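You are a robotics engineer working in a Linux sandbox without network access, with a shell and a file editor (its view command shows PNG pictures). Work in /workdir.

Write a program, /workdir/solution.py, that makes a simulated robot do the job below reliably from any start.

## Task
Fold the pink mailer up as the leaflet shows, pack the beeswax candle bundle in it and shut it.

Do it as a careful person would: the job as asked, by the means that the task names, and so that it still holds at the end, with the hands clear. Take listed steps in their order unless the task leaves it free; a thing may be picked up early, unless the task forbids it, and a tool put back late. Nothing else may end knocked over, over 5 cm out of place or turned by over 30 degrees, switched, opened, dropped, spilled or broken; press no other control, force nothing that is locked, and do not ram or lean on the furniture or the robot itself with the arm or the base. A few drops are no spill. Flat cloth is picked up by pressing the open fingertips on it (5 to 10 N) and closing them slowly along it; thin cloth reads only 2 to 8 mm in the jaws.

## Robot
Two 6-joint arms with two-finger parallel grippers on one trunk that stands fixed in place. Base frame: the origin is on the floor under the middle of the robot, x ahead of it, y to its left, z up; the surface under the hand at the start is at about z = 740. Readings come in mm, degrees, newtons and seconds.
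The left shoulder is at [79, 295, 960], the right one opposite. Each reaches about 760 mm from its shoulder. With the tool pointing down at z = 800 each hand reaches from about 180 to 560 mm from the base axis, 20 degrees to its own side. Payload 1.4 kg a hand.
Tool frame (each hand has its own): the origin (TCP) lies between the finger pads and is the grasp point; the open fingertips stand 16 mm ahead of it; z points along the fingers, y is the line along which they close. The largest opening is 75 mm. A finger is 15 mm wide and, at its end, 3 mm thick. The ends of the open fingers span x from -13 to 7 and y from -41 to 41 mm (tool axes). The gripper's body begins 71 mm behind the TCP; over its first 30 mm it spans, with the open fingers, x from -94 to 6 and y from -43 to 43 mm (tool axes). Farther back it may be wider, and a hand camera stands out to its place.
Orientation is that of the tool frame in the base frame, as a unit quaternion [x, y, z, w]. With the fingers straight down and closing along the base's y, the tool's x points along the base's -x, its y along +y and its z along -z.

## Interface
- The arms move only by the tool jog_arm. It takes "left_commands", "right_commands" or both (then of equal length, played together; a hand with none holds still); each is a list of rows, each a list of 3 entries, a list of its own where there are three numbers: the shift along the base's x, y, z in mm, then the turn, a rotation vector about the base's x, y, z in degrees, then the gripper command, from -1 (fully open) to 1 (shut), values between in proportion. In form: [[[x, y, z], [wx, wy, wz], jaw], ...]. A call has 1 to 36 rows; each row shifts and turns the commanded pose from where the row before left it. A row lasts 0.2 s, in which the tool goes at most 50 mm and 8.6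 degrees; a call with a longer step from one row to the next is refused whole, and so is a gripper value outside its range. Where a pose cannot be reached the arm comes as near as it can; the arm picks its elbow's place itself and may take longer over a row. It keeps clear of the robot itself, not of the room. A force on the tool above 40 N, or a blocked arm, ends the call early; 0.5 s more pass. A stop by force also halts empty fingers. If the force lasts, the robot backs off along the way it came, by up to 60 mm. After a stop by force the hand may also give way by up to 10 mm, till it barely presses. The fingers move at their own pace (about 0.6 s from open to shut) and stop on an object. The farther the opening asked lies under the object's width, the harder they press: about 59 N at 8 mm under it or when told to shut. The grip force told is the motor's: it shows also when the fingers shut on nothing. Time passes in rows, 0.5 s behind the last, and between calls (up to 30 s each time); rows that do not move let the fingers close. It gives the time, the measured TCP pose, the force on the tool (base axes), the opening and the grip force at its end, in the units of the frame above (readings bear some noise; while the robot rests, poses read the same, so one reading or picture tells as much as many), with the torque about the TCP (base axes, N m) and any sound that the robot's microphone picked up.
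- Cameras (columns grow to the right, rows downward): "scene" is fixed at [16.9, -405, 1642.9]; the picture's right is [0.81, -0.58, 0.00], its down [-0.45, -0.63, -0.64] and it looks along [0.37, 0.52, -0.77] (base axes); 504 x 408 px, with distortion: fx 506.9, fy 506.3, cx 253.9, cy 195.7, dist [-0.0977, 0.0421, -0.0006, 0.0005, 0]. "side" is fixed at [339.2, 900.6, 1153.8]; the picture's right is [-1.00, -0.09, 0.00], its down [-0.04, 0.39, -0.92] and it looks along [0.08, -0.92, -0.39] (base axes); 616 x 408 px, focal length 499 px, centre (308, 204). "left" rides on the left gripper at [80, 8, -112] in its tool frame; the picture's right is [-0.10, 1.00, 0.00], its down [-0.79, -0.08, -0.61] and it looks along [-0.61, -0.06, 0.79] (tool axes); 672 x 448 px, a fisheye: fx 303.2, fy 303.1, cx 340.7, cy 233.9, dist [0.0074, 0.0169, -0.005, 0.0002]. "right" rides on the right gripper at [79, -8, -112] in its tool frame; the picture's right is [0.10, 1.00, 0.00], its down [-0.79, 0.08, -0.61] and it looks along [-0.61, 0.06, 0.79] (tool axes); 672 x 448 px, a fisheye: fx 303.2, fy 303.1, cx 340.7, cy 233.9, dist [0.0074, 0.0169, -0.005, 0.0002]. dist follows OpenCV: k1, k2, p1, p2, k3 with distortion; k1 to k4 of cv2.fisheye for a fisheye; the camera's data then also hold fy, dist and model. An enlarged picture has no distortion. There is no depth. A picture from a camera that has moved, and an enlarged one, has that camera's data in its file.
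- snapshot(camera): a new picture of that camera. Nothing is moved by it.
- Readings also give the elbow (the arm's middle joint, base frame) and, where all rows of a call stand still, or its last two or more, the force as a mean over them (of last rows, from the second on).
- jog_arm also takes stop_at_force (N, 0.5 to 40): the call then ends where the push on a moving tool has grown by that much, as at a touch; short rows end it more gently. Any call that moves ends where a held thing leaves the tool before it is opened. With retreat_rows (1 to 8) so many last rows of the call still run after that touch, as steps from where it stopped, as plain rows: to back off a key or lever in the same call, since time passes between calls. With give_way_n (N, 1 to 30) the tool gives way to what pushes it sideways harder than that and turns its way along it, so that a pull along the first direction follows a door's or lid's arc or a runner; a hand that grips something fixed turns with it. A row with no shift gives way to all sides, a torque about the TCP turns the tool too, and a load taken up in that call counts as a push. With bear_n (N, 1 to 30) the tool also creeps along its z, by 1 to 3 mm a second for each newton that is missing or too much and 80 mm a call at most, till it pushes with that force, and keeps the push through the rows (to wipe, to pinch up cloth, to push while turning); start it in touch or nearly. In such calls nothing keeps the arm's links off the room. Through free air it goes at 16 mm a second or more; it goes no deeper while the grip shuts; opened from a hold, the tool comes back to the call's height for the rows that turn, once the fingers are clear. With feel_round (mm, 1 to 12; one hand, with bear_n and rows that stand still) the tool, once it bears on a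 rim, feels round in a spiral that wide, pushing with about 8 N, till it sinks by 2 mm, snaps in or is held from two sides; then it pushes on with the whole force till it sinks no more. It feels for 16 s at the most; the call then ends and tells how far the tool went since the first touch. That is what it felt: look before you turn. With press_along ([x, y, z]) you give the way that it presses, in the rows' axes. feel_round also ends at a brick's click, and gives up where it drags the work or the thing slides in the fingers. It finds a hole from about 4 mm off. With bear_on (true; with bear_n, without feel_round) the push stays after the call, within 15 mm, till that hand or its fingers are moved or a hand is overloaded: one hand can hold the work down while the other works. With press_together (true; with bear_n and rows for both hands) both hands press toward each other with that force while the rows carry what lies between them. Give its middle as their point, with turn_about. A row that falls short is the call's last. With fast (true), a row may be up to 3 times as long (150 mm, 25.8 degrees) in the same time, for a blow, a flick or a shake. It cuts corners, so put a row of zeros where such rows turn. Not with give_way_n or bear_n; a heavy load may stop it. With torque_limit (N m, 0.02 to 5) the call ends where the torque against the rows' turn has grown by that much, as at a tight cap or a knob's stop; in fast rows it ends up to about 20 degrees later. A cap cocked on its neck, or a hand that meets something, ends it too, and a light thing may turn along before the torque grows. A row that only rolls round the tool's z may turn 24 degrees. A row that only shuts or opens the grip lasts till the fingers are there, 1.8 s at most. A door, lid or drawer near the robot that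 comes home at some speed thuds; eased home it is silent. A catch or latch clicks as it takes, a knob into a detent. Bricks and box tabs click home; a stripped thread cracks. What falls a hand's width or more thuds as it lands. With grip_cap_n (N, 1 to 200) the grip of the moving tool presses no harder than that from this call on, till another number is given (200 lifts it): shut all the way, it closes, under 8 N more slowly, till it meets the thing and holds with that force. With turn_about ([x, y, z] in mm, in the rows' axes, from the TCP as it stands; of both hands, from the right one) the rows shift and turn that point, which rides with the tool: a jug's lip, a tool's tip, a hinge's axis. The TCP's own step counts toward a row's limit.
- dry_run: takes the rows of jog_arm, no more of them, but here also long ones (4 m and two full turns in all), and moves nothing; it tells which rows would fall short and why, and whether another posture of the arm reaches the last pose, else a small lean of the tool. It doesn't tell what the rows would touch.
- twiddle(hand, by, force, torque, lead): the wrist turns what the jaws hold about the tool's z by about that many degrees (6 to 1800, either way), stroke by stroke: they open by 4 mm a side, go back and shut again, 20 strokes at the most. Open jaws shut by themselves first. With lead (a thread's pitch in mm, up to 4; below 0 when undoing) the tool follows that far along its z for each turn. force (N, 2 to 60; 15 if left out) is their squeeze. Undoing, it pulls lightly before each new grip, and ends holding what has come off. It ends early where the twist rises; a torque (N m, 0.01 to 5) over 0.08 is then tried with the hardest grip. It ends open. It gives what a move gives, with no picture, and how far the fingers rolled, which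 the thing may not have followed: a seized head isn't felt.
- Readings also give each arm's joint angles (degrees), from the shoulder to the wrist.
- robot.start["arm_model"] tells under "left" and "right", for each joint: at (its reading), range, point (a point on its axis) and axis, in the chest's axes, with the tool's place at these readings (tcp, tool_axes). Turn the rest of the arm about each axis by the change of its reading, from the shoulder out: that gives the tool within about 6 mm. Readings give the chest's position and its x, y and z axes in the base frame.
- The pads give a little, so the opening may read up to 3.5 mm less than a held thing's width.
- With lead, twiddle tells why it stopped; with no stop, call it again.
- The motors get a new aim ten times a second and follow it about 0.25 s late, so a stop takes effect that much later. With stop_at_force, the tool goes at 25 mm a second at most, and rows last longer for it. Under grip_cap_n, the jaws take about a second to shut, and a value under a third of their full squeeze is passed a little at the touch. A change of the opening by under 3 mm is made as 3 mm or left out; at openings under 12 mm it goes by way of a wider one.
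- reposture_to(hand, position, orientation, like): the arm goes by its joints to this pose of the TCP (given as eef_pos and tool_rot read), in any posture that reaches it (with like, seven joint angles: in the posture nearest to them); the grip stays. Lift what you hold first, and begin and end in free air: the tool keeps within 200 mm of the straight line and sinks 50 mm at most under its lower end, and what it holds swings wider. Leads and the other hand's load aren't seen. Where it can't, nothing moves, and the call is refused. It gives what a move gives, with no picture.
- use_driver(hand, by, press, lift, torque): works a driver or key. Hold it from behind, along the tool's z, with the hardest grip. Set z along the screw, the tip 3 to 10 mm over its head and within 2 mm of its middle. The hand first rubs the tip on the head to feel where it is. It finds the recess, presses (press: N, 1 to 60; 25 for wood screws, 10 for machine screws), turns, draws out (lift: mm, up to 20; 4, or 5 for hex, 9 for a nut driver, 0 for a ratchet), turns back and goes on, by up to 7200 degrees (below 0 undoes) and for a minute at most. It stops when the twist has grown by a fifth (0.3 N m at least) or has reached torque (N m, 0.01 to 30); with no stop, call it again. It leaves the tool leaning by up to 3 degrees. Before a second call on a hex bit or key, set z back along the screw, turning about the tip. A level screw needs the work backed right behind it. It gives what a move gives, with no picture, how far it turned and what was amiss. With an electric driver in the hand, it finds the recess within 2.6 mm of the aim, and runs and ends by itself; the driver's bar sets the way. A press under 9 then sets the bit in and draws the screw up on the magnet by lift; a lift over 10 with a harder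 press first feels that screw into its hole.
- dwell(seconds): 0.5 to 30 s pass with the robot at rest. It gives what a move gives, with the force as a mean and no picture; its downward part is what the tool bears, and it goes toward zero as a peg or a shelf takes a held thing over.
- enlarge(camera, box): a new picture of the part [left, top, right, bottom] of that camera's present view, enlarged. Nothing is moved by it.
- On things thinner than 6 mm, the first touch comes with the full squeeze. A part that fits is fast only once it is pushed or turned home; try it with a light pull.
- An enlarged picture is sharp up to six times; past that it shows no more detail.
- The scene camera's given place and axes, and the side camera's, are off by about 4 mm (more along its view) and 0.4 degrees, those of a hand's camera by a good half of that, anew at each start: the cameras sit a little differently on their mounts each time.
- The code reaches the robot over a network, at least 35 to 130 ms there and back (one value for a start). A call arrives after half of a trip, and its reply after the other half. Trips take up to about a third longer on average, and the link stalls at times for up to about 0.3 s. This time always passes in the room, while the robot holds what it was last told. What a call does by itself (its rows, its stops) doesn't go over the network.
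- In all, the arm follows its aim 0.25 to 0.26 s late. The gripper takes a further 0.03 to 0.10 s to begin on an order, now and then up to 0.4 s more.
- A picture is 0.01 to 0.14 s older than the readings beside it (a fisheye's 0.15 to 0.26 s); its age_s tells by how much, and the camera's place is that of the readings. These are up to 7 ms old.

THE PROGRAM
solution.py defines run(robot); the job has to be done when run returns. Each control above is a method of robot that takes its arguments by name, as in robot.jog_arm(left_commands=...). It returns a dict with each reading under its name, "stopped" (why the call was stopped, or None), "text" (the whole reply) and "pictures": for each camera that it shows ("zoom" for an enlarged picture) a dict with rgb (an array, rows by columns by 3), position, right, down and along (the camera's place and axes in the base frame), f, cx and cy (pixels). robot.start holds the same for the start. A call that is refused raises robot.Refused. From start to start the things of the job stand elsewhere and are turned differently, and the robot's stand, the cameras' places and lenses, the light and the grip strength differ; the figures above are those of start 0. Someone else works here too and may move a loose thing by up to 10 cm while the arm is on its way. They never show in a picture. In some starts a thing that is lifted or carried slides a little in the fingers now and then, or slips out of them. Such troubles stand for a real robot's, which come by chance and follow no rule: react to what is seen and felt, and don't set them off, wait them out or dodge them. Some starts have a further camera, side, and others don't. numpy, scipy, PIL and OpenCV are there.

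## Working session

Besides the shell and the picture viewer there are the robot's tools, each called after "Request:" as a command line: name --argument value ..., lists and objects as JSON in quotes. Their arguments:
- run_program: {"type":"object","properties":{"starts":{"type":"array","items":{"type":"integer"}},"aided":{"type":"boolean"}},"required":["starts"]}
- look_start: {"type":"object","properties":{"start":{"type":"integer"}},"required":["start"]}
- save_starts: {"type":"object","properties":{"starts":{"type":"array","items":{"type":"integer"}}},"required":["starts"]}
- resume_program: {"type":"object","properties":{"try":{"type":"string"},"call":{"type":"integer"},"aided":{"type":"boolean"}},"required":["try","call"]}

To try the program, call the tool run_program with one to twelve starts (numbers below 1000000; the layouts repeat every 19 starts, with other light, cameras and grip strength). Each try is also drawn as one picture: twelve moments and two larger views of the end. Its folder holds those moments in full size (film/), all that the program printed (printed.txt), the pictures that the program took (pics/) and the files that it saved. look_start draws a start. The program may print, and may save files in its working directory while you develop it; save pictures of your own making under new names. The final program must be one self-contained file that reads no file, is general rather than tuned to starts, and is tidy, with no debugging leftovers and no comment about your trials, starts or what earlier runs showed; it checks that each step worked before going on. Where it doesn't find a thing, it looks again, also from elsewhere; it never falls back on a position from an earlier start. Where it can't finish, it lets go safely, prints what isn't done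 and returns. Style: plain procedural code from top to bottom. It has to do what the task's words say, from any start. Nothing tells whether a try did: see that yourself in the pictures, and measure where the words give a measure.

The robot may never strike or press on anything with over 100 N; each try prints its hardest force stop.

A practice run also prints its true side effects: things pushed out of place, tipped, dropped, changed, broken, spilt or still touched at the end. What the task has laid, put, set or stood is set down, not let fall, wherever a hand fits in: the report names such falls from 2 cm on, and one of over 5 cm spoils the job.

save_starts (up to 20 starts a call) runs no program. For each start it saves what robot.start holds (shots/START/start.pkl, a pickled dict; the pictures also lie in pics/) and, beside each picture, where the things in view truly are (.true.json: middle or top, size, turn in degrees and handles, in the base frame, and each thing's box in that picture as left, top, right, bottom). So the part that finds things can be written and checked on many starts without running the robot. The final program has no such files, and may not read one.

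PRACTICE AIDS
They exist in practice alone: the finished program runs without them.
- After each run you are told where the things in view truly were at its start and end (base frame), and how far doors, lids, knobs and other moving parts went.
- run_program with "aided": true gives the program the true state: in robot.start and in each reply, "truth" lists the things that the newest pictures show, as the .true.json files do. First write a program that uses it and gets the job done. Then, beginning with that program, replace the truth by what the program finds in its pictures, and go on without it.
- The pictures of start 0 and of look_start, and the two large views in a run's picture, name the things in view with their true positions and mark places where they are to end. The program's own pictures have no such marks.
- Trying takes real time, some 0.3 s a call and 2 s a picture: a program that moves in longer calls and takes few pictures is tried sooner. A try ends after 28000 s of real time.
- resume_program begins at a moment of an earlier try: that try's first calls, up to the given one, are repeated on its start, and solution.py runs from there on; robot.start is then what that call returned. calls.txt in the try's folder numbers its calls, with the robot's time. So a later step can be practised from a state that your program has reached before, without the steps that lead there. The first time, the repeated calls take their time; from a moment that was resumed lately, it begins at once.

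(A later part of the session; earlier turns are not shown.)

```bash
cd /workdir && cat src/b_arm.py
```

```text
# ---------------------------------------------------------------- the arms

def read_pose(reading, hand):
    return np.array(reading[hand + "_eef_pos"]), Rotation.from_quat(reading[hand + "_tool_rot"]).as_matrix()


def read_joints(reading, hand):
    return np.radians(reading[hand + "_joint angles"])[JOINTS]


def read_chain(start, hand):
    model = start["arm_model"][hand]
    chest, origin = np.array(start["chest axes"]).T, np.array(start["chest position"])
    axes = np.array(model["axis"])[JOINTS] @ chest.T
    axes /= np.linalg.norm(axes, axis=1)[:, None]
    points = np.array(model["point"])[JOINTS] @ chest.T + origin
    return dict(at=np.radians(model["at"])[JOINTS], range=np.radians(model["range"])[JOINTS], points=points,
                axes=axes, wrist=points[5] + axes[5] * ((points[4] - points[5]) @ axes[5]),
                tcp=chest @ np.array(model["tcp"]) + origin,
                tool=Rotation.from_matrix(chest @ np.array(model["tool_axes"]).T).as_matrix())


def forward(chain, q):
    """The TCP, the tool's axes, the Jacobian and a point on each joint's axis."""
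    turn, shift, points, axes = np.eye(3), np.zeros(3), [], []
    for point, axis, angle in zip(chain["points"], chain["axes"], q - chain["at"]):
        points.append(turn @ point + shift)
        axes.append(turn @ axis)
        step = about(axis, angle)
        turn, shift = turn @ step, shift + turn @ (point - step @ point)
    tcp, points, axes = turn @ chain["tcp"] + shift, np.array(points), np.array(axes)
    return tcp, turn @ chain["tool"], np.vstack([np.cross(axes, tcp - points).T, axes.T]), points


def inverse(chain, tcp, tool):
    """The joint angles for a pose, elbow up, or None beyond the arm's length."""
    axes, points = chain["axes"], chain["points"]
    turn = tool @ chain["tool"].T
    wrist = tcp + turn @ (chain["wrist"] - chain["tcp"])
    swing = angle_about(axes[0], chain["wrist"] - points[0], wrist - points[0])
    undo = about(axes[0], -swing)
    turn, wrist = undo @ turn, undo @ (wrist - points[0]) + points[0]
    along = turn @ axes[5]
    sway = np.sign(axes[1] @ cross(axes[4], axes[5])) * (
        np.arcsin(np.clip(axes[1] @ along, -1, 1)) - np.arcsin(axes[1] @ axes[5]))
    swayed = about(axes[4], sway)
    pitch = angle_about(axes[1], swayed @ axes[5], along)
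    pitched = about(axes[1], pitch)
    roll = angle_about(axes[5], axes[4], (pitched @ swayed).T @ turn @ axes[4])
    span = wrist - pitched @ (chain["wrist"] - points[3]) - points[1]
    upper, lower = points[2] - points[1], points[3] - points[2]
    bend = (span @ span - upper @ upper - lower @ lower) / (2 * np.linalg.norm(upper) * np.linalg.norm(lower))
    if abs(bend) > 1:
        return None
    elbow = np.arccos(bend) - angle_about(axes[1], upper, lower)
    shoulder = angle_about(axes[1], upper + about(axes[1], elbow) @ lower, span)
    q = chain["at"] + [swing, shoulder, elbow, pitch - shoulder - elbow, sway, roll]
    middle = chain["range"].mean(1)
    return (q - middle + np.pi) % (2 * np.pi) - np.pi + middle


def start_arms():
    S["clicks"] = 0
    for hand in ("left", "right"):
        reading = S["reading"]
        ARM[hand] = dict(chain=read_chain(reading, hand), command=read_pose(reading, hand),
                         q=read_joints(reading, hand), gap=75.0, push=np.zeros(6), heading=np.zeros(6),
                         drag=np.zeros(6), sag=np.zeros(6), strain=np.zeros(6))


def fingertips(hand, q):
    tcp, tool = forward(ARM[hand]["chain"], q + np.radians(value(hand + " joints")))[:2]
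    return tcp + value(hand + " shift") + tool @ TIP, tool


def measured(hand):
    return fingertips(hand, read_joints(S["reading"], hand))


def pose(tip, tool, gap=None, push=None):
    """A pose of the point between the fingertips, with the opening and the force and torque to exert there."""
    return dict(tip=np.array(tip, float), tool=tool, gap=gap, push=np.zeros(6) if push is None else push)


def aimed(hand):
    arm = ARM[hand]
    return pose(*fingertips(hand, arm["q"]), arm["gap"], arm["push"])


def joints_for(hand, goal, spare=1.5):
    arm = ARM[hand]
    q = inverse(arm["chain"], goal["tip"] - value(hand + " shift") - goal["tool"] @ TIP, goal["tool"])
    if q is None:
        return None
    q = q - np.radians(value(hand + " joints"))
    low, high = arm["chain"]["range"].T
    return q if np.degrees(np.minimum(q - low, high - q).min()) > spare else None


def lead_of(arm):
    """How far the joints' command has to lead to make up for friction, sag and the wanted push."""
    tcp, tool, jacobian, points = forward(arm["chain"], arm["q"])
    weight = np.zeros(6)
    for joint, place, mass in ((1, points[1:3].mean(0), 1.5), (2, points[2:4].mean(0), 1.0), (3, points[4], 0.45),
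                               (4, points[5], 0.4), (5, tcp + tool @ [-44, 0, -110], 0.7)):
        weight[:joint + 1] += (jacobian[3:].T * np.cross(place - points, -0.00981 * mass * UP)).sum(1)[:joint + 1]
    friction = np.array([0.33, 0.55, 0.1, 1, 1, 0.9]) + np.array([0, 0.11, 0.175, 0.05, 0, 0]) * abs(weight)
    sag = arm["sag"] - np.array([0, 0.03, 0.04, 0.15, 0.25, 0]) * weight
    force, torque = arm["push"][:3], arm["push"][3:] + cross(tool @ TIP, arm["push"][:3])
    return (np.radians((friction + arm["drag"]) * arm["heading"] + sag) + arm["strain"]
            + jacobian.T @ np.r_[force, torque] / 1000 / STIFFNESS)


def row_to(hand, goal):
    arm = ARM[hand]
    q = joints_for(hand, goal)
    if q is None:
        raise Trouble(f"the {hand} hand cannot reach {goal['tip'].round()}")
    arm["heading"] = np.clip(arm["heading"] + np.degrees(q - arm["q"]) * [12, 4, 5, 5, 5, 5], -1, 1)
    arm.update(q=q, push=goal["push"], gap=goal["gap"])
    tcp, tool = forward(arm["chain"], q + lead_of(arm))[:2]
    last_tcp, last_tool = arm["command"]
    shift, turn = tcp - last_tcp, turn_of(tool @ last_tool.T)
    excess = max(1, np.linalg.norm(shift) / 49, np.linalg.norm(turn) / 8.5)
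    shift, turn = shift / excess, turn / excess
    arm["command"] = (last_tcp + shift, turned(turn) @ last_tool)
    return [shift.tolist(), turn.tolist(), float(np.clip(1 - goal["gap"] / 37.5, -1, 1))]


def in_steps(hand, goals, step, swivel):
    """The poses, one a row, on straight lines through the goals."""
    last, steps = aimed(hand), []
    for goal in goals:
        turn = turn_of(goal["tool"] @ last["tool"].T)
        gap = last["gap"] if goal["gap"] is None else goal["gap"]
        count = 1 + int(max(np.linalg.norm(goal["tip"] - last["tip"]) / step, np.linalg.norm(turn) / swivel,
                            np.linalg.norm((goal["push"] - last["push"])[:3]) / 5))
        for part in np.arange(1, count + 1) / count:
            steps.append(pose(last["tip"] + part * (goal["tip"] - last["tip"]), turned(part * turn) @ last["tool"],
                              gap, last["push"] + part * (goal["push"] - last["push"])))
        last = steps[-1]
    return steps


def note(reading):
    """Keeps the newest readings and counts the clicks that were heard."""
    S["reading"] = reading
    S["clicks"] += "".join(re.findall(r"heard: .*", reading["text"])).count("click")
    return reading


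def wait(seconds):
    note(S["robot"].dwell(seconds=seconds))


def move(ways, step=30, swivel=7, rest=1, free=False, holding=False, **options):
    """Takes the hands through their lists of poses together; in free air it learns the joints' lag.

    It goes on after a jolt on a resting hand, and after card has slipped off fingers that were not to hold it.
    """
    steps = {hand: in_steps(hand, goals, step, swivel) for hand, goals in ways.items()}
    first, count, jolts = 0, max(map(len, steps.values())) + rest, 0
    for hand, goals in steps.items():
        for goal in goals:
            if joints_for(hand, goal) is None:
                raise Trouble(f"the {hand} hand cannot reach {goal['tip'].round()}")
    while first < count:
        rows = {hand + "_commands": [row_to(hand, goals[min(k, len(goals) - 1)])
                                     for k in range(first, min(first + 36, count))]
                for hand, goals in steps.items()}
        reading = note(S["robot"].jog_arm(**rows, **options))
        stop = reading["stopped"] or "out of reach" * ("out of reach" in reading["text"])
        if not stop:
            first += 36
            continue
        pressing = {hand: [aimed(hand)] for hand in ARM if hand not in ways and ARM[hand]["push"].any()}
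        for hand, arm in ARM.items():
            q = np.clip(read_joints(reading, hand), *(arm["chain"]["range"] + [0.03, -0.03]).T)
            arm.update(command=read_pose(reading, hand), q=q, push=np.zeros(6), strain=np.zeros(6))
        row = re.search(r"row (\d+) \((left|right) hand", stop)
        jolts += "left the tool" not in stop
        if not row or not (row[2] in pressing and jolts < 3 or "left the tool" in stop and not holding):
            raise Trouble(f"a move ended early: {stop}")
        if pressing:
            move(pressing)
        first += int(row[1])
        count = max(count, first + 1)
    if free:
        for hand in ways:
            arm = ARM[hand]
            if np.linalg.norm(measured(hand)[0] - aimed(hand)["tip"]) > 25:
                raise Trouble(f"something is in the way of the {hand} arm")
            lag = np.clip(np.degrees(arm["q"] - read_joints(reading, hand)), -0.8, 0.8) * (abs(arm["heading"]) > 0.99)
            arm["drag"] += 0.25 * lag * arm["heading"]
            arm["sag"] += 0.15 * lag


def steer(hand, goals, step=5, limit=6):
    """Follows the poses closely against a load of up to so many newtons more than their push.

    After each short step the lag of the soft joints is added to their command, till the hand is next eased.
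    """
    arm = ARM[hand]
    most = limit * np.array([0.5, 0.5, 0.4, 0.2, 0.2, 0.06]) / STIFFNESS
    for goal in in_steps(hand, goals, step, 5):
        move({hand: [goal]}, rest=0)
        arm["strain"] = np.clip(arm["strain"] + 0.7 * (arm["q"] - read_joints(S["reading"], hand)), -most, most)


def ease(hand):
    ARM[hand]["strain"] = np.zeros(6)


def opening(hand):
    return S["reading"][hand + "_gripper_width"]


def lifted(goal, height):
    """That pose without its push and higher by so much."""
    return pose(goal["tip"] + height * UP, goal["tool"], goal["gap"])


def raised(hand, height, gap=None):
    return dict(lifted(aimed(hand), height), gap=gap)


def drawn_back(goal, length):
    """That pose without its push and drawn back along the fingers."""
    return pose(goal["tip"] - length * goal["tool"][:, 2], goal["tool"], goal["gap"])


def other(hand):
    return "right" if hand == "left" else "left"


def sign(hand):
    return 1 if hand == "left" else -1


def at(side, point, roll, lean=(0, 0), gap=0.0, finger=None, push=(0, 0, 0), share=1.0):
    """A pose in the mailer's axes, mirrored in u where side is -1.

    roll is the way that the fingers' slanted edges face, lean the way that the wrist leans in degrees.
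    With finger, a direction, the point and share of the push are those of the fingertip on that side.
    """
    flip, axes = np.array([side, 1, 1]), box_frame()[0]
    tilt = turned(cross(UP, np.array([*lean, 0]) * flip))
    tool = axes @ tilt @ yawed(90 + side * (roll - 90)) @ DOWN
    reach = np.zeros(3)
    if finger is not None:
        reach = tool[:, 1] * gap / 2 * np.sign(tool[:, 1] @ axes @ (np.array([*finger, 0]) * flip))
    force = axes @ (np.array(push) * flip)
    return pose(from_box(np.array(point) * flip) - reach, tool, gap, np.r_[force, cross(reach * share, force)])


def standing(hand, tip, heading, push):
    """Shut fingers on a point of the base frame; they lean as the reach asks."""
    home = np.array([60 - tip[0], sign(hand) * 300 - tip[1], 0])
    span = np.linalg.norm(home)
    slant = home / span * np.clip((span - 410) / 4, 0, 35) + [np.clip((300 - tip[0]) / 2.5, 0, 40), 0, 0]
    return pose(tip, turned(cross(UP, slant)) @ yawed(heading) @ DOWN, 0.0, np.r_[push, 0, 0, 0])


def within_reach(hand, goals):
    """Whether the joints allow all these poses and the hand's command keeps clear of the trunk's beam."""
    for goal in goals:
        q = joints_for(hand, goal, 3)
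        if q is None:
            return False
        tip, tool = fingertips(hand, q + lead_of(dict(ARM[hand], q=q, push=goal["push"], heading=0)))
        x, y, z = (tip + HAND_CORNERS @ tool.T).T
        if np.hypot(np.maximum(x - 150, 0), np.maximum(abs(z - 875) - 45, 0)).min() < 30:
            return False
    return True


def parked(hand):
    return pose((300, 400 if hand == "left" else -340, 930), yawed(sign(hand) * 10) @ DOWN)
```

```bash
cd /workdir && cat dev/harness.py | head -120; for s in 0 15 7; do echo "== $s"; awk '/raise_front/{f=1} /raise_back2/{f=0} f' runs/093_start$s/log.txt | grep -A1 -E '^ *[0-9. ]*(back|press|lid) |^back|^press|^lid|press' | cut -c1-230 | head -24; done
```

```text
# ======== dev harness
import pickle,base64
np.set_printoptions(precision=1,suppress=True,linewidth=200)
TRUE={'front wall':'front','back wall':'back','lid':'lid','tuck flap':'tuck'}
for _s in('left','right'):
    for _a,_b in(('front ear','front ear'),('back ear','back ear'),('lid wing','wing'),('outer wall','outer'),('wall top','top'),('inner wall','inner')): TRUE[_s+' '+_a]=_s+' '+_b
def MOCK(): return getattr(S['robot'],'mock',0) is True
def note_truth(r):
    T=S.setdefault('true',{})
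    for t in r.get('truth') or []:
        n=t['name']
        if n=='pink mailer': T['box']=(*t['centre'],t['yaw'],t.get('tilt'))
        elif n=='beeswax candle bundle': T['bundle']=(*t['centre'],t['yaw'])
        elif 'now' in t: T[TRUE[n[12:]]]=t['now'];S.setdefault('seen',{})[TRUE[n[12:]]]=r.get('clock',S['reading']['clock']+.01)
class Counted:
    def __init__(s,r,n): s.r=r;s.n=n
    def __getattr__(s,k):
        f=getattr(s.r,k)
        if not callable(f) or k=='Refused': return f
        def g(**a):
            s.n+=1;r=f(**a);note_truth(r)
            if k in('jog_arm','dwell'):
                ex=[l for l in r['text'].split('\n') if l and not any(l.startswith(k) for k in('clock','left_','right_','chest','left joints allow','right joints allow','stops so far'))]
                if ex: print('  !!',r['clock'],ex,*([r[h+'_ft_force'] for h in ARM] if r['stopped'] else []))
            return r
        return g
def short(k): return 'lid' if k=='lid' else ''.join(w[0] for w in k.split())+('' if ' ' in k else k[1])
def show(tag='',shot=None,only=None):
    if MOCK(): return
    if shot: S['robot'].snapshot(camera=shot)
    T=S.get('true',{});now=max(S.get('seen',{0:0}).values())
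    o=' '.join(f"{short(k)}={v:.0f}{'' if S['seen'][k]==now else '?'}"+(f'/{angle(k):.0f}' if abs(v-angle(k))>3 else '') for k,v in T.items() if k in PANELS and max(abs(v),abs(angle(k)))>2.5 and (any(x in k for x in only) if only else abs(v-90)>7 or abs(v-angle(k))>3 or 'wing' in k or k in('lid','tuck')))
    if 'box' in T and not only: o+=f" | box {to_box(np.array(T['box'][:3])).round()} {wrap(T['box'][3]-value('place')[2]):.0f}"+(f" tilt {T['box'][4]}" if T['box'][4] else '')
    print(f"[{S['reading']['clock']:.0f}] {tag}: {o}".replace('. ',' ').replace('.]',']'))
def err(h):
    if MOCK(): return ''
    m=measured(h);a=aimed(h);A=box_frame()[0]
    return f"e{(m[0]-a['tip'])@A} r{turn_of(m[1]@a['tool'].T)@A} F{np.round(np.array(S['reading'][h+'_ft_force'])@A)} w{opening(h):.1f} g{S['reading'][h+'_finger_force']:.0f}".replace('. ',' ').replace('.]',']').replace('  ',' ')
def ignore(*k): S['ignore']=k
def tru(k): return S.get('true',{}).get(k,0)
_see=see
CHEAT=False
SIDE=("front","back","outer","top","inner")
_print=print
def print(*a,**k):
    if MOCK(): return _print(*a,**k)
    with open("log.txt","a") as f: _print(*a,**k,file=f)
def see(pic):
    pickle.dump((ARM,BELIEF,{k:v for k,v in pic.items() if k not in('pink','tint','clear')},S.get('true')),open(f"see_{S.get('nsee',0)+1:03d}.pkl",'wb'))
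    if CHEAT:
        for k in PANELS:
            if k in S.get('true',{}):
                i=BELIEF['slot'][k];value(k)[:]=S['true'][k];BELIEF['cov'][i,:]=0;BELIEF['cov'][:,i]=0;BELIEF['cov'][i,i]=1
    ok=_see(pic);S['nsee']=S.get('nsee',0)+1
    if not ok: print('SEE FAILED',S['nsee'],pic['name'],np.round(S['votes']))
    elif not MOCK():
        T=S['true'];now=max(S['seen'].values());bad=[f'{short(k)} {T[k]:.0f}/{angle(k):.0f}({doubt(k)[0]:.0f})' for k in FOLDS if k in T and S['seen'][k]==now and abs(T[k]-angle(k))>6]
        if bad: print('  see',S['nsee'],pic['name'][0],*bad)
    return ok
def photo(name,point=None,size=70,cam='side'):
    if MOCK(): return
    c=S['cams'][cam]
    x,y=project(c,camera_of(dict(c,name=cam)),from_box(point if point is not None else (0,0,60)));Hh,Ww=c['shape']
    x=min(max(x,size),Ww-size);y=min(max(y,size),Hh-size)
    im=S['robot'].enlarge(camera=cam,box=[int(x-size),int(y-size),int(x+size),int(y+size)])['pictures']['zoom']['rgb']
    cv2.imwrite(f'ph_{name}.png',(255*(im[...,::-1]/255.)**.7).astype('u1'))
def stages(robot,*steps):
    ck=pickle.loads(base64.b64decode(RESUME)) if RESUME else None
    robot=Counted(robot,ck[0] if ck else 0);names=[f.__name__ for f in steps]
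    if ck:
        ARM.update(ck[2]);BELIEF.update(ck[3]);S.update(ck[4]);S['robot']=robot
        for h in ARM: ARM[h].setdefault('strain',np.zeros(6))
        S.setdefault('hold',None);S.setdefault('clicks',0);S.setdefault('done',set())
        if MOCK(): robot.r.P={h:ARM[h]['command'] for h in ARM};robot.r.r=dict(S['reading'],truth=[])
        steps=steps[names.index(ck[1])+1:]
    else:
        S.update(robot=robot,reading=robot.start);note_truth(robot.start);start_belief();start_arms()
        S['cams']={k:dict({a:b for a,b in v.items() if a!='rgb'},shape=v['rgb'].shape[:2]) for k,v in robot.start['pictures'].items()}
    for f in steps:
        S['stage']=f.__name__;S['ignore']=()
        try: f()
        except Trouble as e:
            if MOCK(): raise
            print('TROUBLE',e);_print(S['stage'],'TROUBLE',str(e)[:80]);show('end');return
        show('end')
        if not MOCK():
            st={k:({a:b for a,b in v.items() if a!='pictures'} if k=='reading' else v) for k,v in S.items() if k!='robot'}
            pickle.dump((robot.n,f.__name__,ARM,BELIEF,st),open(f'ck_{f.__name__}.pkl','wb'));print(f'== {f.__name__} call {robot.n}')

EDGE={14:303,13:250,16:250}
def layout():
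    L=[(445,175),(233,217),(309,56),(312,102),(276,292),(352,92),(323,268),(303,-69),(385,165),(312,97),(328,188),(322,77),(264,147),(398,123),(479,18),(269,149),(386,48),(321,130),(388,251)]
    return int(np.argmin(np.linalg.norm(np.array(L)-S['true']['box'][:2],axis=1)))

== 0
[593] press: lfe=-13 ba=69 rfe=-13 tu=5 rt=0/-5 ri=-0?/4 | box [ -3 -12   1] -1
e[ 0.3 -0.1 0.9] r[-0.3 0.2 -0.1] F[ 2 2 -3] w0.0 g41 e[-2.7 -6.3 -2.7] r[-0.8 1.4 -0.3] F[-3 -8 16] w0.0 g0
[598] press: lfe=-13 ba=77/68 rfe=-13 tu=5 rt=0/-5 ri=-0?/4 | box [ -4 -20   3] 0 tilt 2
e[-0.2 0.1 -1.3] r[ 0.2 -0.1 0.2] F[ 3 2 -3] w0.0 g41 e[-2.4 -6.7 -2.4] r[-0.7 1.5 -0.4] F[-4 -8 15] w0.0 g0
[604] press: lfe=-13 ba=93/68 rfe=-13 tu=5 rt=0/-5 ri=-0?/4 | box [ -4 -21   8] 0 tilt 7
e[-1.3 2.9 -2.3] r[ 0.7 -0.1 0.1] F[ 1 5 -1] w0.0 g41 e[-2.2 -6.5 -2.8] r[-0.7 1.5 -0.4] F[-2 -8 16] w0.0 g0
[609] press: lfe=-13 ba=134/68 rfe=-13 tu=5 rt=0/-5 ri=-0?/4 | box [ -5 -21   1] 1
e[ 3.8 -1.2 -0.8] r[-0.3 -0.4 -0.1] F[-3 3 7] w0.0 g41 e[-2.2 -6.5 -2.8] r[-0.7 1.5 -0.4] F[-2 -8 14] w0.0 g0
[633] press: lbe=-1/-6 lfe=-13 ba=80 rbe=-1 rfe=-13 tu=5 rt=0/-6 ri=-0?/4 | box [-3 -3  7] 0 tilt 6
e[-1.7 -0.7 -0.7] r[-0  0.2 -0.1] F[ 4 3 -3] w0.0 g41 e[-2.4 -5.9 -2.2] r[-0.4 1.6 -0.2] F[-2 -8 14] w0.0 g0
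[636] press: lbe=-2/-6 lfe=-13 ba=107/78 rbe=-1 rfe=-13 tu=4 rt=0/-6 ri=-0?/4 | box [-3 -4  1] 0
e[-2.9 -0 -1.7] r[-0.1 0.5 -0 ] F[ 2 3 -3] w0.0 g41 e[-2.4 -5.9 -2.2] r[-0.4 1.6 -0.2] F[-3 -8 14] w0.0 g0
[638] press: lbe=-1/-6 lfe=-13 ba=128/78 rbe=-1 rfe=-13 tu=4 rt=0/-6 ri=-0?/4 | box [ 3 -4  1] 0
e[6.3 0.1 0.1] r[ 0.3 -1.2 0.2] F[-2 3 -0] w0.0 g41 e[-1.9 -6.4 -2.2] r[-0.4 1.6 -0.3] F[-1 -9 16] w0.0 g0
[641] press: lbe=-6 lfe=-13 ba=141/78 rbe=-6 rfe=-13 tu=4 rt=0/-6 ri=-0?/4 | box [ 1 -4  1] 0
e[4.5 3.6 3.5] r[-0.3 -0.2 0.6] F[-2 11 14] w0.0 g42 e[-2.2 -6.5 -2.8] r[-0.4 1.7 -0.3] F[-3 -7 13] w0.0 g0
== 15
[489] press: ba=72/66 tu=5 rt=0/-4 rfe=-12 ri=-0?/5 lfe=-12 | box [  6 -10   2] -0
e[-0.3 0.6 -0 ] r[ 0.4 0.3 -0.1] F[ 3 2 -3] w0.0 g44 e[-0.8 -2.1 -1.7] r[-0.2 0.7 -0.3] F[-2 -5 12] w0.0 g41
[494] press: ba=78/66 tu=5 rt=0/-4 rfe=-12 ri=-0?/5 lfe=-12 | box [  6 -11  12] 1 tilt 11
e[ 0.3 2.9 -3.3] r[ 0.6 -0  0.2] F[ 3 4 -3] w0.0 g44 e[-0.5 -2 -2.1] r[-0.2 0.7 -0.3] F[-3 -6 13] w0.0 g41
[499] press: ba=67 tu=5? rt=0/-4 rfe=-10 ri=-0/5 lfe=-11 | box [  8 -14  26] -1 tilt 27
e[ 5.1 -1.3 0.3] r[ 0 -0.9 -0.1] F[ 2 1 -2] w0.0 g44 e[-0.7 -1.9 -1.9] r[-0.1 0.8 -0.2] F[-1 -6 13] w0.0 g40
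[504] press: ba=65 tu=5? rt=0/-4 rfe=-10 ri=-0?/5 lfe=-10 | box [  7 -15  28] -0 tilt 29
e[-4.5 4 -4.7] r[ 1.6 0.9 -0.1] F[-3 3 2] w0.0 g44 e[-0.7 -1.9 -1.9] r[-0.1 0.8 -0.2] F[-2 -6 12] w0.0 g40
--
[531] press: ba=72/62 lid=-0/-5 lbe=-0/-4 lw=0 tu=4/26 rt=0/-4 rfe=-10 ri=-0?/4 lfe=-10 | box [ 7 -8  8] 1 tilt 6
e[-0.3 0.8 -1.1] r[ 0.4 -0 -0.1] F[ 4 3 -3] w0.0 g44 e[-0.8 -1.6 -1.7] r[ 0  0.8 -0.1] F[-1 -6 12] w0.0 g40
[535] press: ba=70/62 lid=-0/-5 lbe=-0/-4 lw=0 tu=4/26 rt=0/-4 rfe=-10 ri=-0?/4 lfe=-10 | box [  6 -12  23] 2 tilt 23
e[-1.9 -1.1 -0.3] r[ 0 -0 -0.1] F[ 4 2 -3] w0.0 g44 e[-1.4 -1.7 -2.1] r[ 0  1 -0.1] F[-2 -5 12] w0.0 g40
[540] press: ba=66/62 lid=-0/-5 lbe=-0/-4 lw=0 tu=4?/26 rt=0/-4 rfe=-10 ri=-0?/4 lfe=-10 | box [  8 -13  28] -0 tilt 28
e[ 2.5 0 -0.1] r[ 0.4 -0.4 -0 ] F[ 2 1 -2] w0.0 g44 e[-0.8 -2.1 -2.1] r[ 0  1 -0.2] F[-1 -6 12] w0.0 g40
[546] press: ba=64 lid=-0/-5 lbe=-0/-4 lw=0 tu=4?/26 rt=0/-4 rfe=-9 ri=-0?/4 lfe=-9 | box [  7 -14  29] 1 tilt 30
e[-6.3 3.9 -6.4] r[1.3 1.4 0.2] F[-3 3 3] w0.0 g44 e[-0.2 -1.8 -1.8] r[ 0.1 0.9 -0.2] F[-1 -6 12] w0.0 g40
--
[572] press: ba=74/59 lbe=-0/-10 lw=0 tu=4/10 rt=0/-4 rfe=-9 ri=-0?/4 lfe=-9 | box [ 5 -4  2] 1
e[-0.3 0.3 -0.4] r[0.2 0.2 0 ] F[ 4 3 -2] w0.0 g44 e[-0.8 -1.9 -2.1] r[ 0.1 1.1 -0.2] F[-1 -5 11] w0.0 g41
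[577] press: ba=71/59 lbe=-0/-10 lw=0 tu=4/10 rt=0/-4 rfe=-9 ri=-0?/4 lfe=-9 | box [ 4 -8 23] 2 tilt 23
e[ 1.5 -1.5 0.1] r[ 0 -0.4 -0 ] F[ 4 1 -3] w0.0 g44 e[-1 -1.8 -1.9] r[ 0.2 1.1 -0.1] F[-2 -6 12] w0.0 g40
[582] press: ba=66/59 lbe=-0/-10 lw=0 tu=4?/10 rt=0/-4 rfe=-9 ri=-0?/4 lfe=-9 | box [ 6 -9 27] 0 tilt 28
e[ 3.8 0.3 -0.2] r[ 0.2 -0.6 0.2] F[ 0 2 -2] w0.0 g43 e[-1 -1.8 -1.9] r[ 0.2 1.1 -0.1] F[-1 -5 11] w0.0 g41
== 7
```

```bash
cd /workdir && cat src/a_model.py; ls runs/093_start4 | head -50
```

```text
import re

import cv2
import numpy as np
from scipy.spatial.transform import Rotation

TABLE = 740.0
CARD = 2.6
PRESS = 22.0
JOINTS = [0, 1, 3, 4, 5, 6]
STIFFNESS = np.array([80, 80, 80, 11.5, 10, 10])
TIP = np.array([0, 0, 16.0])
UP = np.array([0, 0, 1.0])
DOWN = np.diag([-1.0, 1, -1])
HAND_CORNERS = np.array([(x, y * k, z) for k in (-1, 1) for x, y, z in (
    (0, 38, 0), (-94, 50, -65), (6, 50, -65), (-94, 43, -100), (104, 22, -120), (104, 22, -155), (-73, 29, -150),
    (-73, 29, -215), (-15, 29, -215))])

S = {}
ARM = {}
BELIEF = {}


class Trouble(Exception):
    """A step that could not be done."""


# ---------------------------------------------------------------- rotations

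def cross(a, b):
    return np.array([a[1] * b[2] - a[2] * b[1], a[2] * b[0] - a[0] * b[2], a[0] * b[1] - a[1] * b[0]])


def about(axis, radians):
    x, y, z = axis
    k = np.array([[0, -z, y], [z, 0, -x], [-y, x, 0]])
    return np.eye(3) + np.sin(radians) * k + (1 - np.cos(radians)) * k @ k


def yawed(degrees):
    return about(UP, np.radians(degrees))


def turned(vector):
    return Rotation.from_rotvec(np.radians(vector)).as_matrix()


def turn_of(matrix):
    return np.degrees(Rotation.from_matrix(matrix).as_rotvec())


def angle_about(axis, a, b):
    return np.arctan2(axis @ cross(a, b), a @ b - (a @ axis) * (b @ axis))


def wrap(degrees):
    return (degrees + 180) % 360 - 180


def cos(degrees):
    return np.cos(np.radians(degrees))


def sin(degrees):
    return np.sin(np.radians(degrees))


# ---------------------------------------------------------------- the mailer

def both_halves(half):
    return half + [(-u, v) for u, v in half[::-1]]


def rim_of(outline):
    """Points along an outline, about 5 mm apart, and the way along it at each."""
    points, ways = [], []
    for a, b in zip(outline, np.roll(outline, -1, 0)):
        length = np.linalg.norm(b - a)
        count = int(length / 5.5)
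        points += [a + (b - a) * (k + 0.5) / count for k in range(count)]
        ways += [(b - a) / length] * count
    return np.c_[points, np.full(len(points), CARD / 2)], np.c_[ways, np.zeros(len(ways))]


def covers(panel, points):
    """Which of these points of the flat blank lie on a panel."""
    u, v = np.clip((points[:, :2] + 275) * 2 + 0.5, 0, 1099).astype(int).T
    return panel["filled"][v, u] > 0


def build_panels():
    """Each panel's parent, crease (a point and the way out from it) and outline in the flat blank."""
    ear = [(92.4, 57.4), (139.3, 57.4), (143.2, 61.4), (143.2, 87.3), (118.3, 101.6), (92.4, 103.6)]
    inner = [(153.7, 51.7), (203.7, 48.7), (203.7, 41), (206.7, 37), (206.7, 20), (203.7, 17)]
    wing = [(84.6, 108.7), (91.5, 109.7), (97.5, 113), (105.5, 119.5), (113.5, 129.6), (120.5, 141),
            (127.2, 153), (127.2, 189.7), (84.6, 204.3)]
    table = {
        "base": (None, (0, 0), (0, 1), both_halves([(95.7, -54), (95.7, 54)])),
        "front": ("base", (0, -54), (0, -1),
                  both_halves([(4, -95.2), (9.5, -100), (11, -105.4), (93.6, -105.4), (93.6, -54)])),
        "back": ("base", (0, 54), (0, 1), both_halves([(93.6, 54), (93.6, 104.9)])),
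        "lid": ("back", (0, 104.9), (0, 1), both_halves([(85.7, 104.9), (85.7, 209.7)])),
        "tuck": ("lid", (0, 209.7), (0, 1),
                 both_halves([(80.4, 209.7), (80.4, 234), (78.6, 242.5), (74, 249.7), (66.8, 254.3), (58.4, 256)]))}
    for side, k in (("left", -1), ("right", 1)):
        for name, parent, crease, outline in (
                ("front ear", "front", 92.4, [(u, -v) for u, v in ear]),
                ("back ear", "back", 92.4, ear),
                ("wing", "lid", 84.6, wing),
                ("outer", "base", 95.7, [(95.7, -55.9), (146.7, -55.9), (146.7, 55.9), (95.7, 55.9)]),
                ("top", side + " outer", 146.7, [(146.7, -51.7), (153.7, -51.7), (153.7, 51.7), (146.7, 51.7)]),
                ("inner", side + " top", 153.7, inner + [(u, -v) for u, v in inner[::-1]])):
            table[side + " " + name] = (parent, (k * crease, 0), (k, 0), [(k * u, v) for u, v in outline])
    panels = {}
    for name, (parent, crease, out, outline) in table.items():
        outline = np.array(outline, float)
        if cv2.contourArea(outline.astype("f4"), oriented=True) < 0:
            outline = outline[::-1]
        filled = cv2.fillPoly(np.zeros((1100, 1100), "u1"), [((outline + 275) * 32).astype("i4")], 1, shift=4)
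        panels[name] = dict(parent=parent, crease=np.array([*crease, CARD / 2]), axis=cross((*out, 0), UP),
                            outline=outline, rim=rim_of(outline), filled=filled)
    for name, panel in panels.items():
        beside = panel["rim"][0] + 0.8 * np.cross(panel["rim"][1], UP)
        panel["cut"] = ~np.any([covers(neighbour, beside) for key, neighbour in panels.items()
                                if key == panel["parent"] or neighbour["parent"] == name], axis=0)
    return panels


PANELS = build_panels()
FOLDS = list(PANELS)[1:]


def hinges_of(name):
    """The panels whose creases carry this panel, its own among them."""
    return [] if name == "base" else hinges_of(PANELS[name]["parent"]) + [name]


def panel_places():
    """For each panel the turn and shift that carry it from the flat blank to where it is in the base frame."""
    places = {"base": box_frame()}
    for name, panel in PANELS.items():
        if panel["parent"]:
            turn, shift = places[panel["parent"]]
            fold = about(panel["axis"], np.radians(angle(name)))
            places[name] = (turn @ fold, shift + turn @ (panel["crease"] - fold @ panel["crease"]))
    return places


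# ---------------------------------------------------------------- what is believed

def start_belief():
    """One vector with a covariance holds the mailer's place and folds and the errors of cameras and arms."""
    spreads = {"place": [300, 300, 100], **{name: [0.5] for name in FOLDS}}
    for camera in ("scene", "side"):
        spreads[camera] = [3, 3, 6, 0.4, 0.4, 0.4]
    for hand in ("left", "right"):
        spreads.update({hand: [1.5, 1.5, 2.5, 0.25, 0.25, 0.25], hand + " joints": [1, 1.5, 2, 2.5, 2.5, 2.5],
                        hand + " shift": [6, 2, 2]})
    ends = np.cumsum([len(spread) for spread in spreads.values()])
    BELIEF.update(slot={name: slice(end - len(spread), end) for (name, spread), end in zip(spreads.items(), ends)},
                  mean=np.zeros(ends[-1]), cov=np.diag(np.concatenate(list(spreads.values())) ** 2.0))


def value(name):
    return BELIEF["mean"][BELIEF["slot"][name]]


def doubt(name):
    return np.sqrt(np.diag(BELIEF["cov"])[BELIEF["slot"][name]])


def expect(name, mean, spread):
    """Something has changed: it is now about there, within that spread."""
    slot = BELIEF["slot"][name]
    BELIEF["mean"][slot] = mean
    BELIEF["cov"][slot, slot] += np.diag(np.ones(slot.stop - slot.start) * np.square(spread))


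def angle(name):
    return value(name)[0]


def box_frame():
    x, y, yaw = value("place")
    return yawed(yaw), np.array([x, y, TABLE])


def from_box(point):
    axes, centre = box_frame()
    return centre + np.asarray(point, float) @ axes.T


def to_box(point):
    axes, centre = box_frame()
    return (point - centre) @ axes


calls.txt
ck_bring_blank.pkl
ck_cal2.pkl
ck_calibrate.pkl
ck_clear_bundle.pkl
ck_close_mailer.pkl
ck_ears1.pkl
ck_find_mailer.pkl
ck_fold_ears.pkl
ck_fold_lid_flaps.pkl
ck_pack_bundle.pkl
ck_raise_back.pkl
ck_raise_back2.pkl
ck_raise_front.pkl
ck_side1.pkl
ck_side2.pkl
ck_turn_mailer.pkl
film
film.png
log.txt
ph_lid.png
pics
printed.txt
see_001.pkl
see_002.pkl
see_003.pkl
see_004.pkl
see_005.pkl
see_006.pkl
see_007.pkl
see_008.pkl
see_009.pkl
see_010.pkl
see_011.pkl
see_012.pkl
see_013.pkl
see_014.pkl
see_015.pkl
see_016.pkl
see_017.pkl
see_018.pkl
see_019.pkl
see_020.pkl
see_021.pkl
see_022.pkl
see_023.pkl
see_024.pkl
see_025.pkl
see_026.pkl
see_027.pkl
```

```bash
cd /workdir && grep -A28 'def swing_back' src_092/d_steps.py | tail -16; for d in runs/091_start* runs/092_start* runs/093_start*; do echo -n "$(basename $d): "; awk '/== raise_front/{f=1} /== raise_back/{f=0} f' $d/log.txt | grep -E '\] (back|end):' | sed -E 's/.*\] (back|end):/\1/' | grep -oE '^(back|end)| (ba|lid|tu)=[-0-9/]+|tilt [0-9]+' | tr -d '\n' | cut -c1-200; echo; done
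```

```text
091_start1: 
091_start17: 
091_start6: 
091_start7: 
092_start0: 
092_start14: back ba=124/40 lid=7/3 tu=-35/47tilt 2back ba=124/40 lid=5 tu=-34/47tilt 1back ba=138/40 lid=17/3 tu=-58/47tilt 1end ba=82 lid=4 tu=-11

092_start15: back ba=119/45 lid=6/2 tu=-33/45tilt 8back ba=118/45 lid=5 tu=-23/45back ba=137/45 lid=13/2 tu=-47/45end ba=81

092_start17: back ba=124/42 lid=6/3 tu=-30/45back ba=124/42 lid=6/3 tu=-29/45back ba=138/42 lid=17/3 tu=-51/45end ba=82 lid=5 tu=-4

092_start2: back ba=125/42 tu=-33/45 lid=7/2tilt 1back ba=125/42 tu=-33/45 lid=6/2tilt 1back ba=139/42 tu=-55/45 lid=18/2end ba=83 tu=-8/-16 lid=6

092_start6: back ba=124/42 lid=6 tu=-30/44back ba=124/42 lid=6 tu=-29/44back ba=138/42 lid=17/3 tu=-50/44end ba=82 lid=5 tu=-3

092_start7: back ba=124/43 lid=6/3 tu=-27/45tilt 1back ba=124/43 lid=6 tu=-26/45back ba=138/43 lid=16/3 tu=-46/45end ba=82 lid=4 tu=-2/-9

092_start9: 
093_start0: back ba=127/43 lid=5 tu=-32/46tilt 4end ba=69 tu=5

093_start1: back ba=128/43 lid=6/2 tu=-33/45tilt 5end ba=70 tu=6

093_start14: back ba=131/40 lid=6/3 tu=-40/47tilt 2end ba=72 tu=5

093_start15: back ba=123/44 lid=6 tu=-33/44tilt 9end ba=67 tu=5

093_start2: back ba=129/45 tu=-31/44 lid=7/2tilt 2end ba=70 tu=5

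093_start4: back ba=130/42 lid=6 tu=-34/45end ba=71 lid=1 tu=5

093_start7: end ba=59 tu=2

093_start9: back ba=126/44 lid=6 tu=-38/43tilt 7end ba=69 tu=5
awk: fatal: cannot open file `runs/091_start1/log.txt' for reading: No such file or directory
awk: fatal: cannot open file `runs/091_start17/log.txt' for reading: No such file or directory
awk: fatal: cannot open file `runs/091_start6/log.txt' for reading: No such file or directory
awk: fatal: cannot open file `runs/091_start7/log.txt' for reading: No such file or directory
```

View /workdir/runs/093_start4/film.png

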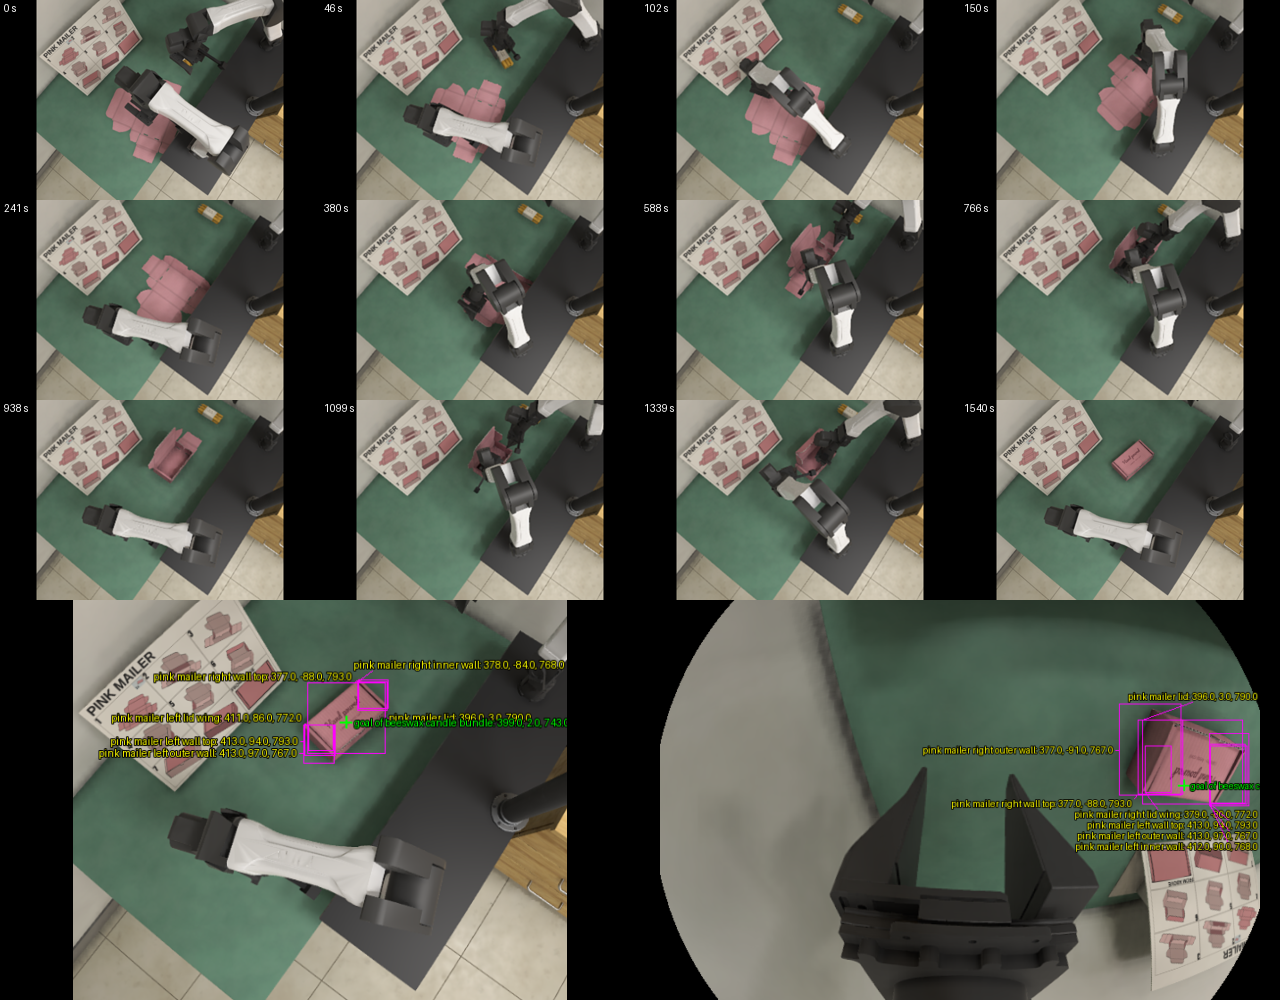

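```bash
cd /workdir && grep -A26 'def fold_back' src_092/d_steps.py | tail -18; for s in 7 14; do echo "== $s"; awk '/== raise_front/{f=1} f' runs/093_start$s/log.txt | cut -c1-200 | head -22; done
```

```text
    let_go("right")
    expect("back", 38, 5)
    expect("lid", 3, 3)
    expect("tuck", 48, 5)
    hold("right", 1, (15, -58), 0, (0, -58), 8)
    for lean in range(24, -1, -3):
        over = [on_tuck(radius, a, lean * max(a - 60, 0) / 92, min(a / 30 - 1, 3)) for a in range(44, 153, 6)]
        if within_reach("left", over):
            break
    move({"left": over[:15]}, step=18)
    show('back');print(lean, err('left'), err('right'))  #D
    let_go("right")
    show('back');print(lean, err('left'))  #D
    move({"left": over[15:]}, step=12)
    show('back');print(lean, err('left'))  #D
    S["robot"].dwell(seconds=8)
    move({"left": [on_tuck(radius, a, lean * (a - 86) / 60) for a in range(140, 85, -6)]}, step=18, rest=0)
    move({"left": [on_tuck(radius, 88, gap=70)]}, rest=2)
== 7
== raise_front call 174
w16.1,g15 e[-1.2 -0.1 0.5] r[-0.6 0.1 -0.5] F[ 3 6 25] w62.4 g15   !! 372.5 ['stopped in row 16 (left hand): the held thing left the tool; the commanded pose is now the measured one'] [1.4, -0.2, 4.5]
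w-9.7,g0,a22
a22 e[-0.6 -9.8 -5.1] r[-3 -0.2 1.1] F[-2 6 9] w36.6 g0
[380] pinched: lfe=-13?/-10 tu=22 rfe=-13? rt=0/-3 ri=0 | box [ 2 -2  2] -0
w15.6,g13 e[ 1.1 0.9 -0.6] r[-0.4 -0  0 ] F[ 1 8 28] w57.3 g13 w-6.3,g10,a74
a74 e[ 1.5 -5.9 -4.2] r[-1.7 -0.4 0.6] F[-1 9 19] w35.4 g10
[405] pinched: lfe=-13?/-10 tu=40 rfe=-13? rt=0 ri=0/3 | box [ 2 -4  2] -0
hold e[ 3.2 -3.4 -2.7] r[-1.6 -0.6 -0.5] F[-1 -5 18] w0.0 g41
e[ 0.8 -0.1 -2.6] r[-0.5 -0.2 0.3] F[-1 4 -3] w2.7 g17
[430] lid: ba=46/0 lid=4/-0 lfe=-13?/-10 tu=37 rfe=-13 rt=0/-3 ri=0/4 | box [ 1 -1  1] -1
  see 47 r tu 38/44(4)
hold e[ 3.5 -2.2 -3.5] r[-1.4 -0.2 -1.1] F[-2 -6 13] w0.0 g41
  !! 447.9 ['left hand out of reach, approached as far as the arm can: row 16 (row 16: the arm would meet the other arm; short by 6.0 mm and 1.0 degrees)']
folding the back: a move ended early: out of reach
[448] trouble: ba=123/46 lid=6 lfe=-13/-10 tu=-34/44 rfe=-13 rt=0/-3 ri=0?/4 | box [ 2 -5 11] 1 tilt 10
  see 48 l lid 0/-7(2) tu -1/18(1)
  see 49 r lid 0/-6(2) tu -1/17(1)
  see 50 l tu -1/17(1)
w11.8,g10 e[-1.1 1.3 -3.6] r[ 2.2 0 -0.1] F[ 1 5 25] w54.9 g10   !! 488.0 ['the left forearm leant on something, up to 17 N']
w-10.7,g0,a2
  !! 490.6 ['the left forearm leant on something, up to 16 N']
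== 14
== raise_front call 153
w16.9,g14 e[ 1  0.8 -0.2] r[-0.7 -0.2 -0.6] F[ 1 7 26] w63.2 g14 w-5.2,g15,a45
a45 e[ 1.5 -8.5 -5.8] r[-2.8 0.1 1 ] F[-2 6 18] w41.1 g16
  see 36 l tu 23/31(3)
[342] pinched: rt=0/-3 rbe=18 rfe=-12? lfe=-12? tu=23/31 | box [-2 -1  2] 0
hold e[-4.7 -5.2 -4.4] r[-1.3 0.8 0.2] F[-4 -5 18] w0.0 g38
  !! 360.4 ['stopped in row 11 (left hand): the held thing left the tool; the commanded pose is now the measured one'] [0.2, 1.5, 1.6] [0.3, -2.1, 3.8]
e[1.4 0.9 2.7] r[-0.4 -0.3 -0.1] F[-2 2 -2] w2.0 g55
[370] lid: rt=0/-3 rbe=18 rfe=-12 lfe=-12? ba=40/-0 lid=4/0 tu=46/24 | box [-5  2  1] 0
hold e[-1.3 -4.5 -1.8] r[-0.4 0.3 -0.2] F[-2 -8 15] w0.0 g38
[392] back: rt=1/-3 ro=-4/0 rbe=6/16 rfe=-12 lfe=-12 ba=131/40 lid=6/3 tu=-40/47 | box [ 5 -8  4] 1 tilt 2
9 e[ 7.9 -8.8 4.2] r[-2 -1.8 0.4] F[-5 6 -1] w2.0 g55 e[-1.8 -4.4 -2.3] r[-0.3 0.6 -0.2] F[-2 -7 14] w0.0 g37
[397] end: rt=1/-3 rbe=17 rfe=-12 lfe=-12 ba=72 tu=5 | box [-4 -1  2] -0
== raise_back call 192
[410] press: rt=1/-3 rbe=17 rfe=-12 lfe=-12 ba=75/71 tu=5 | box [-7 -1  8] 1 tilt 7
e[-1.1 -0.9 0.4] r[0.1 0.2 0 ] F[ 4 3 -3] w0.0 g40 e[-2.1 -4.4 -2.2] r[ 0  0.8 -0.1] F[-2 -8 14] w0.0 g38
[414] press: rt=1/-3 rbe=17 rfe=-12 lfe=-12 ba=75/71 tu=5 | box [-6 -5 25] -1 tilt 25
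e[ 3.3 -0.2 2.1] r[ 0.1 -0.6 0.3] F[ 3 2 -1] w0.0 g40 e[-1.5 -4.1 -1.9] r[ 0.1 0.7 -0.1] F[-1 -8 13] w0.0 g38
[419] press: rt=1/-3 rbe=17 rfe=-12 lfe=-12 ba=72 tu=5? | box [-8 -6 27] 1 tilt 29
e[-2  1.5 -2.6] r[0.4 0.3 0.1] F[-0 2 -3] w0.0 g41 e[-1.7 -4 -1.7] r[ 0.1 0.8 -0 ] F[-2 -8 14] w0.0 g38
[424] press: rt=1/-3 rbe=17 rfe=-10 lfe=-12 ba=70 tu=5? | box [-6 -7 30] 1 tilt 33
e[-1.4 2.3 -7.9] r[ 0.9 0.4 -0.1] F[1 1 2] w0.0 g40 e[-1.7 -4 -1.6] r[ 0.1 0.8 -0.1] F[-2 -8 14] w0.0 g37
```

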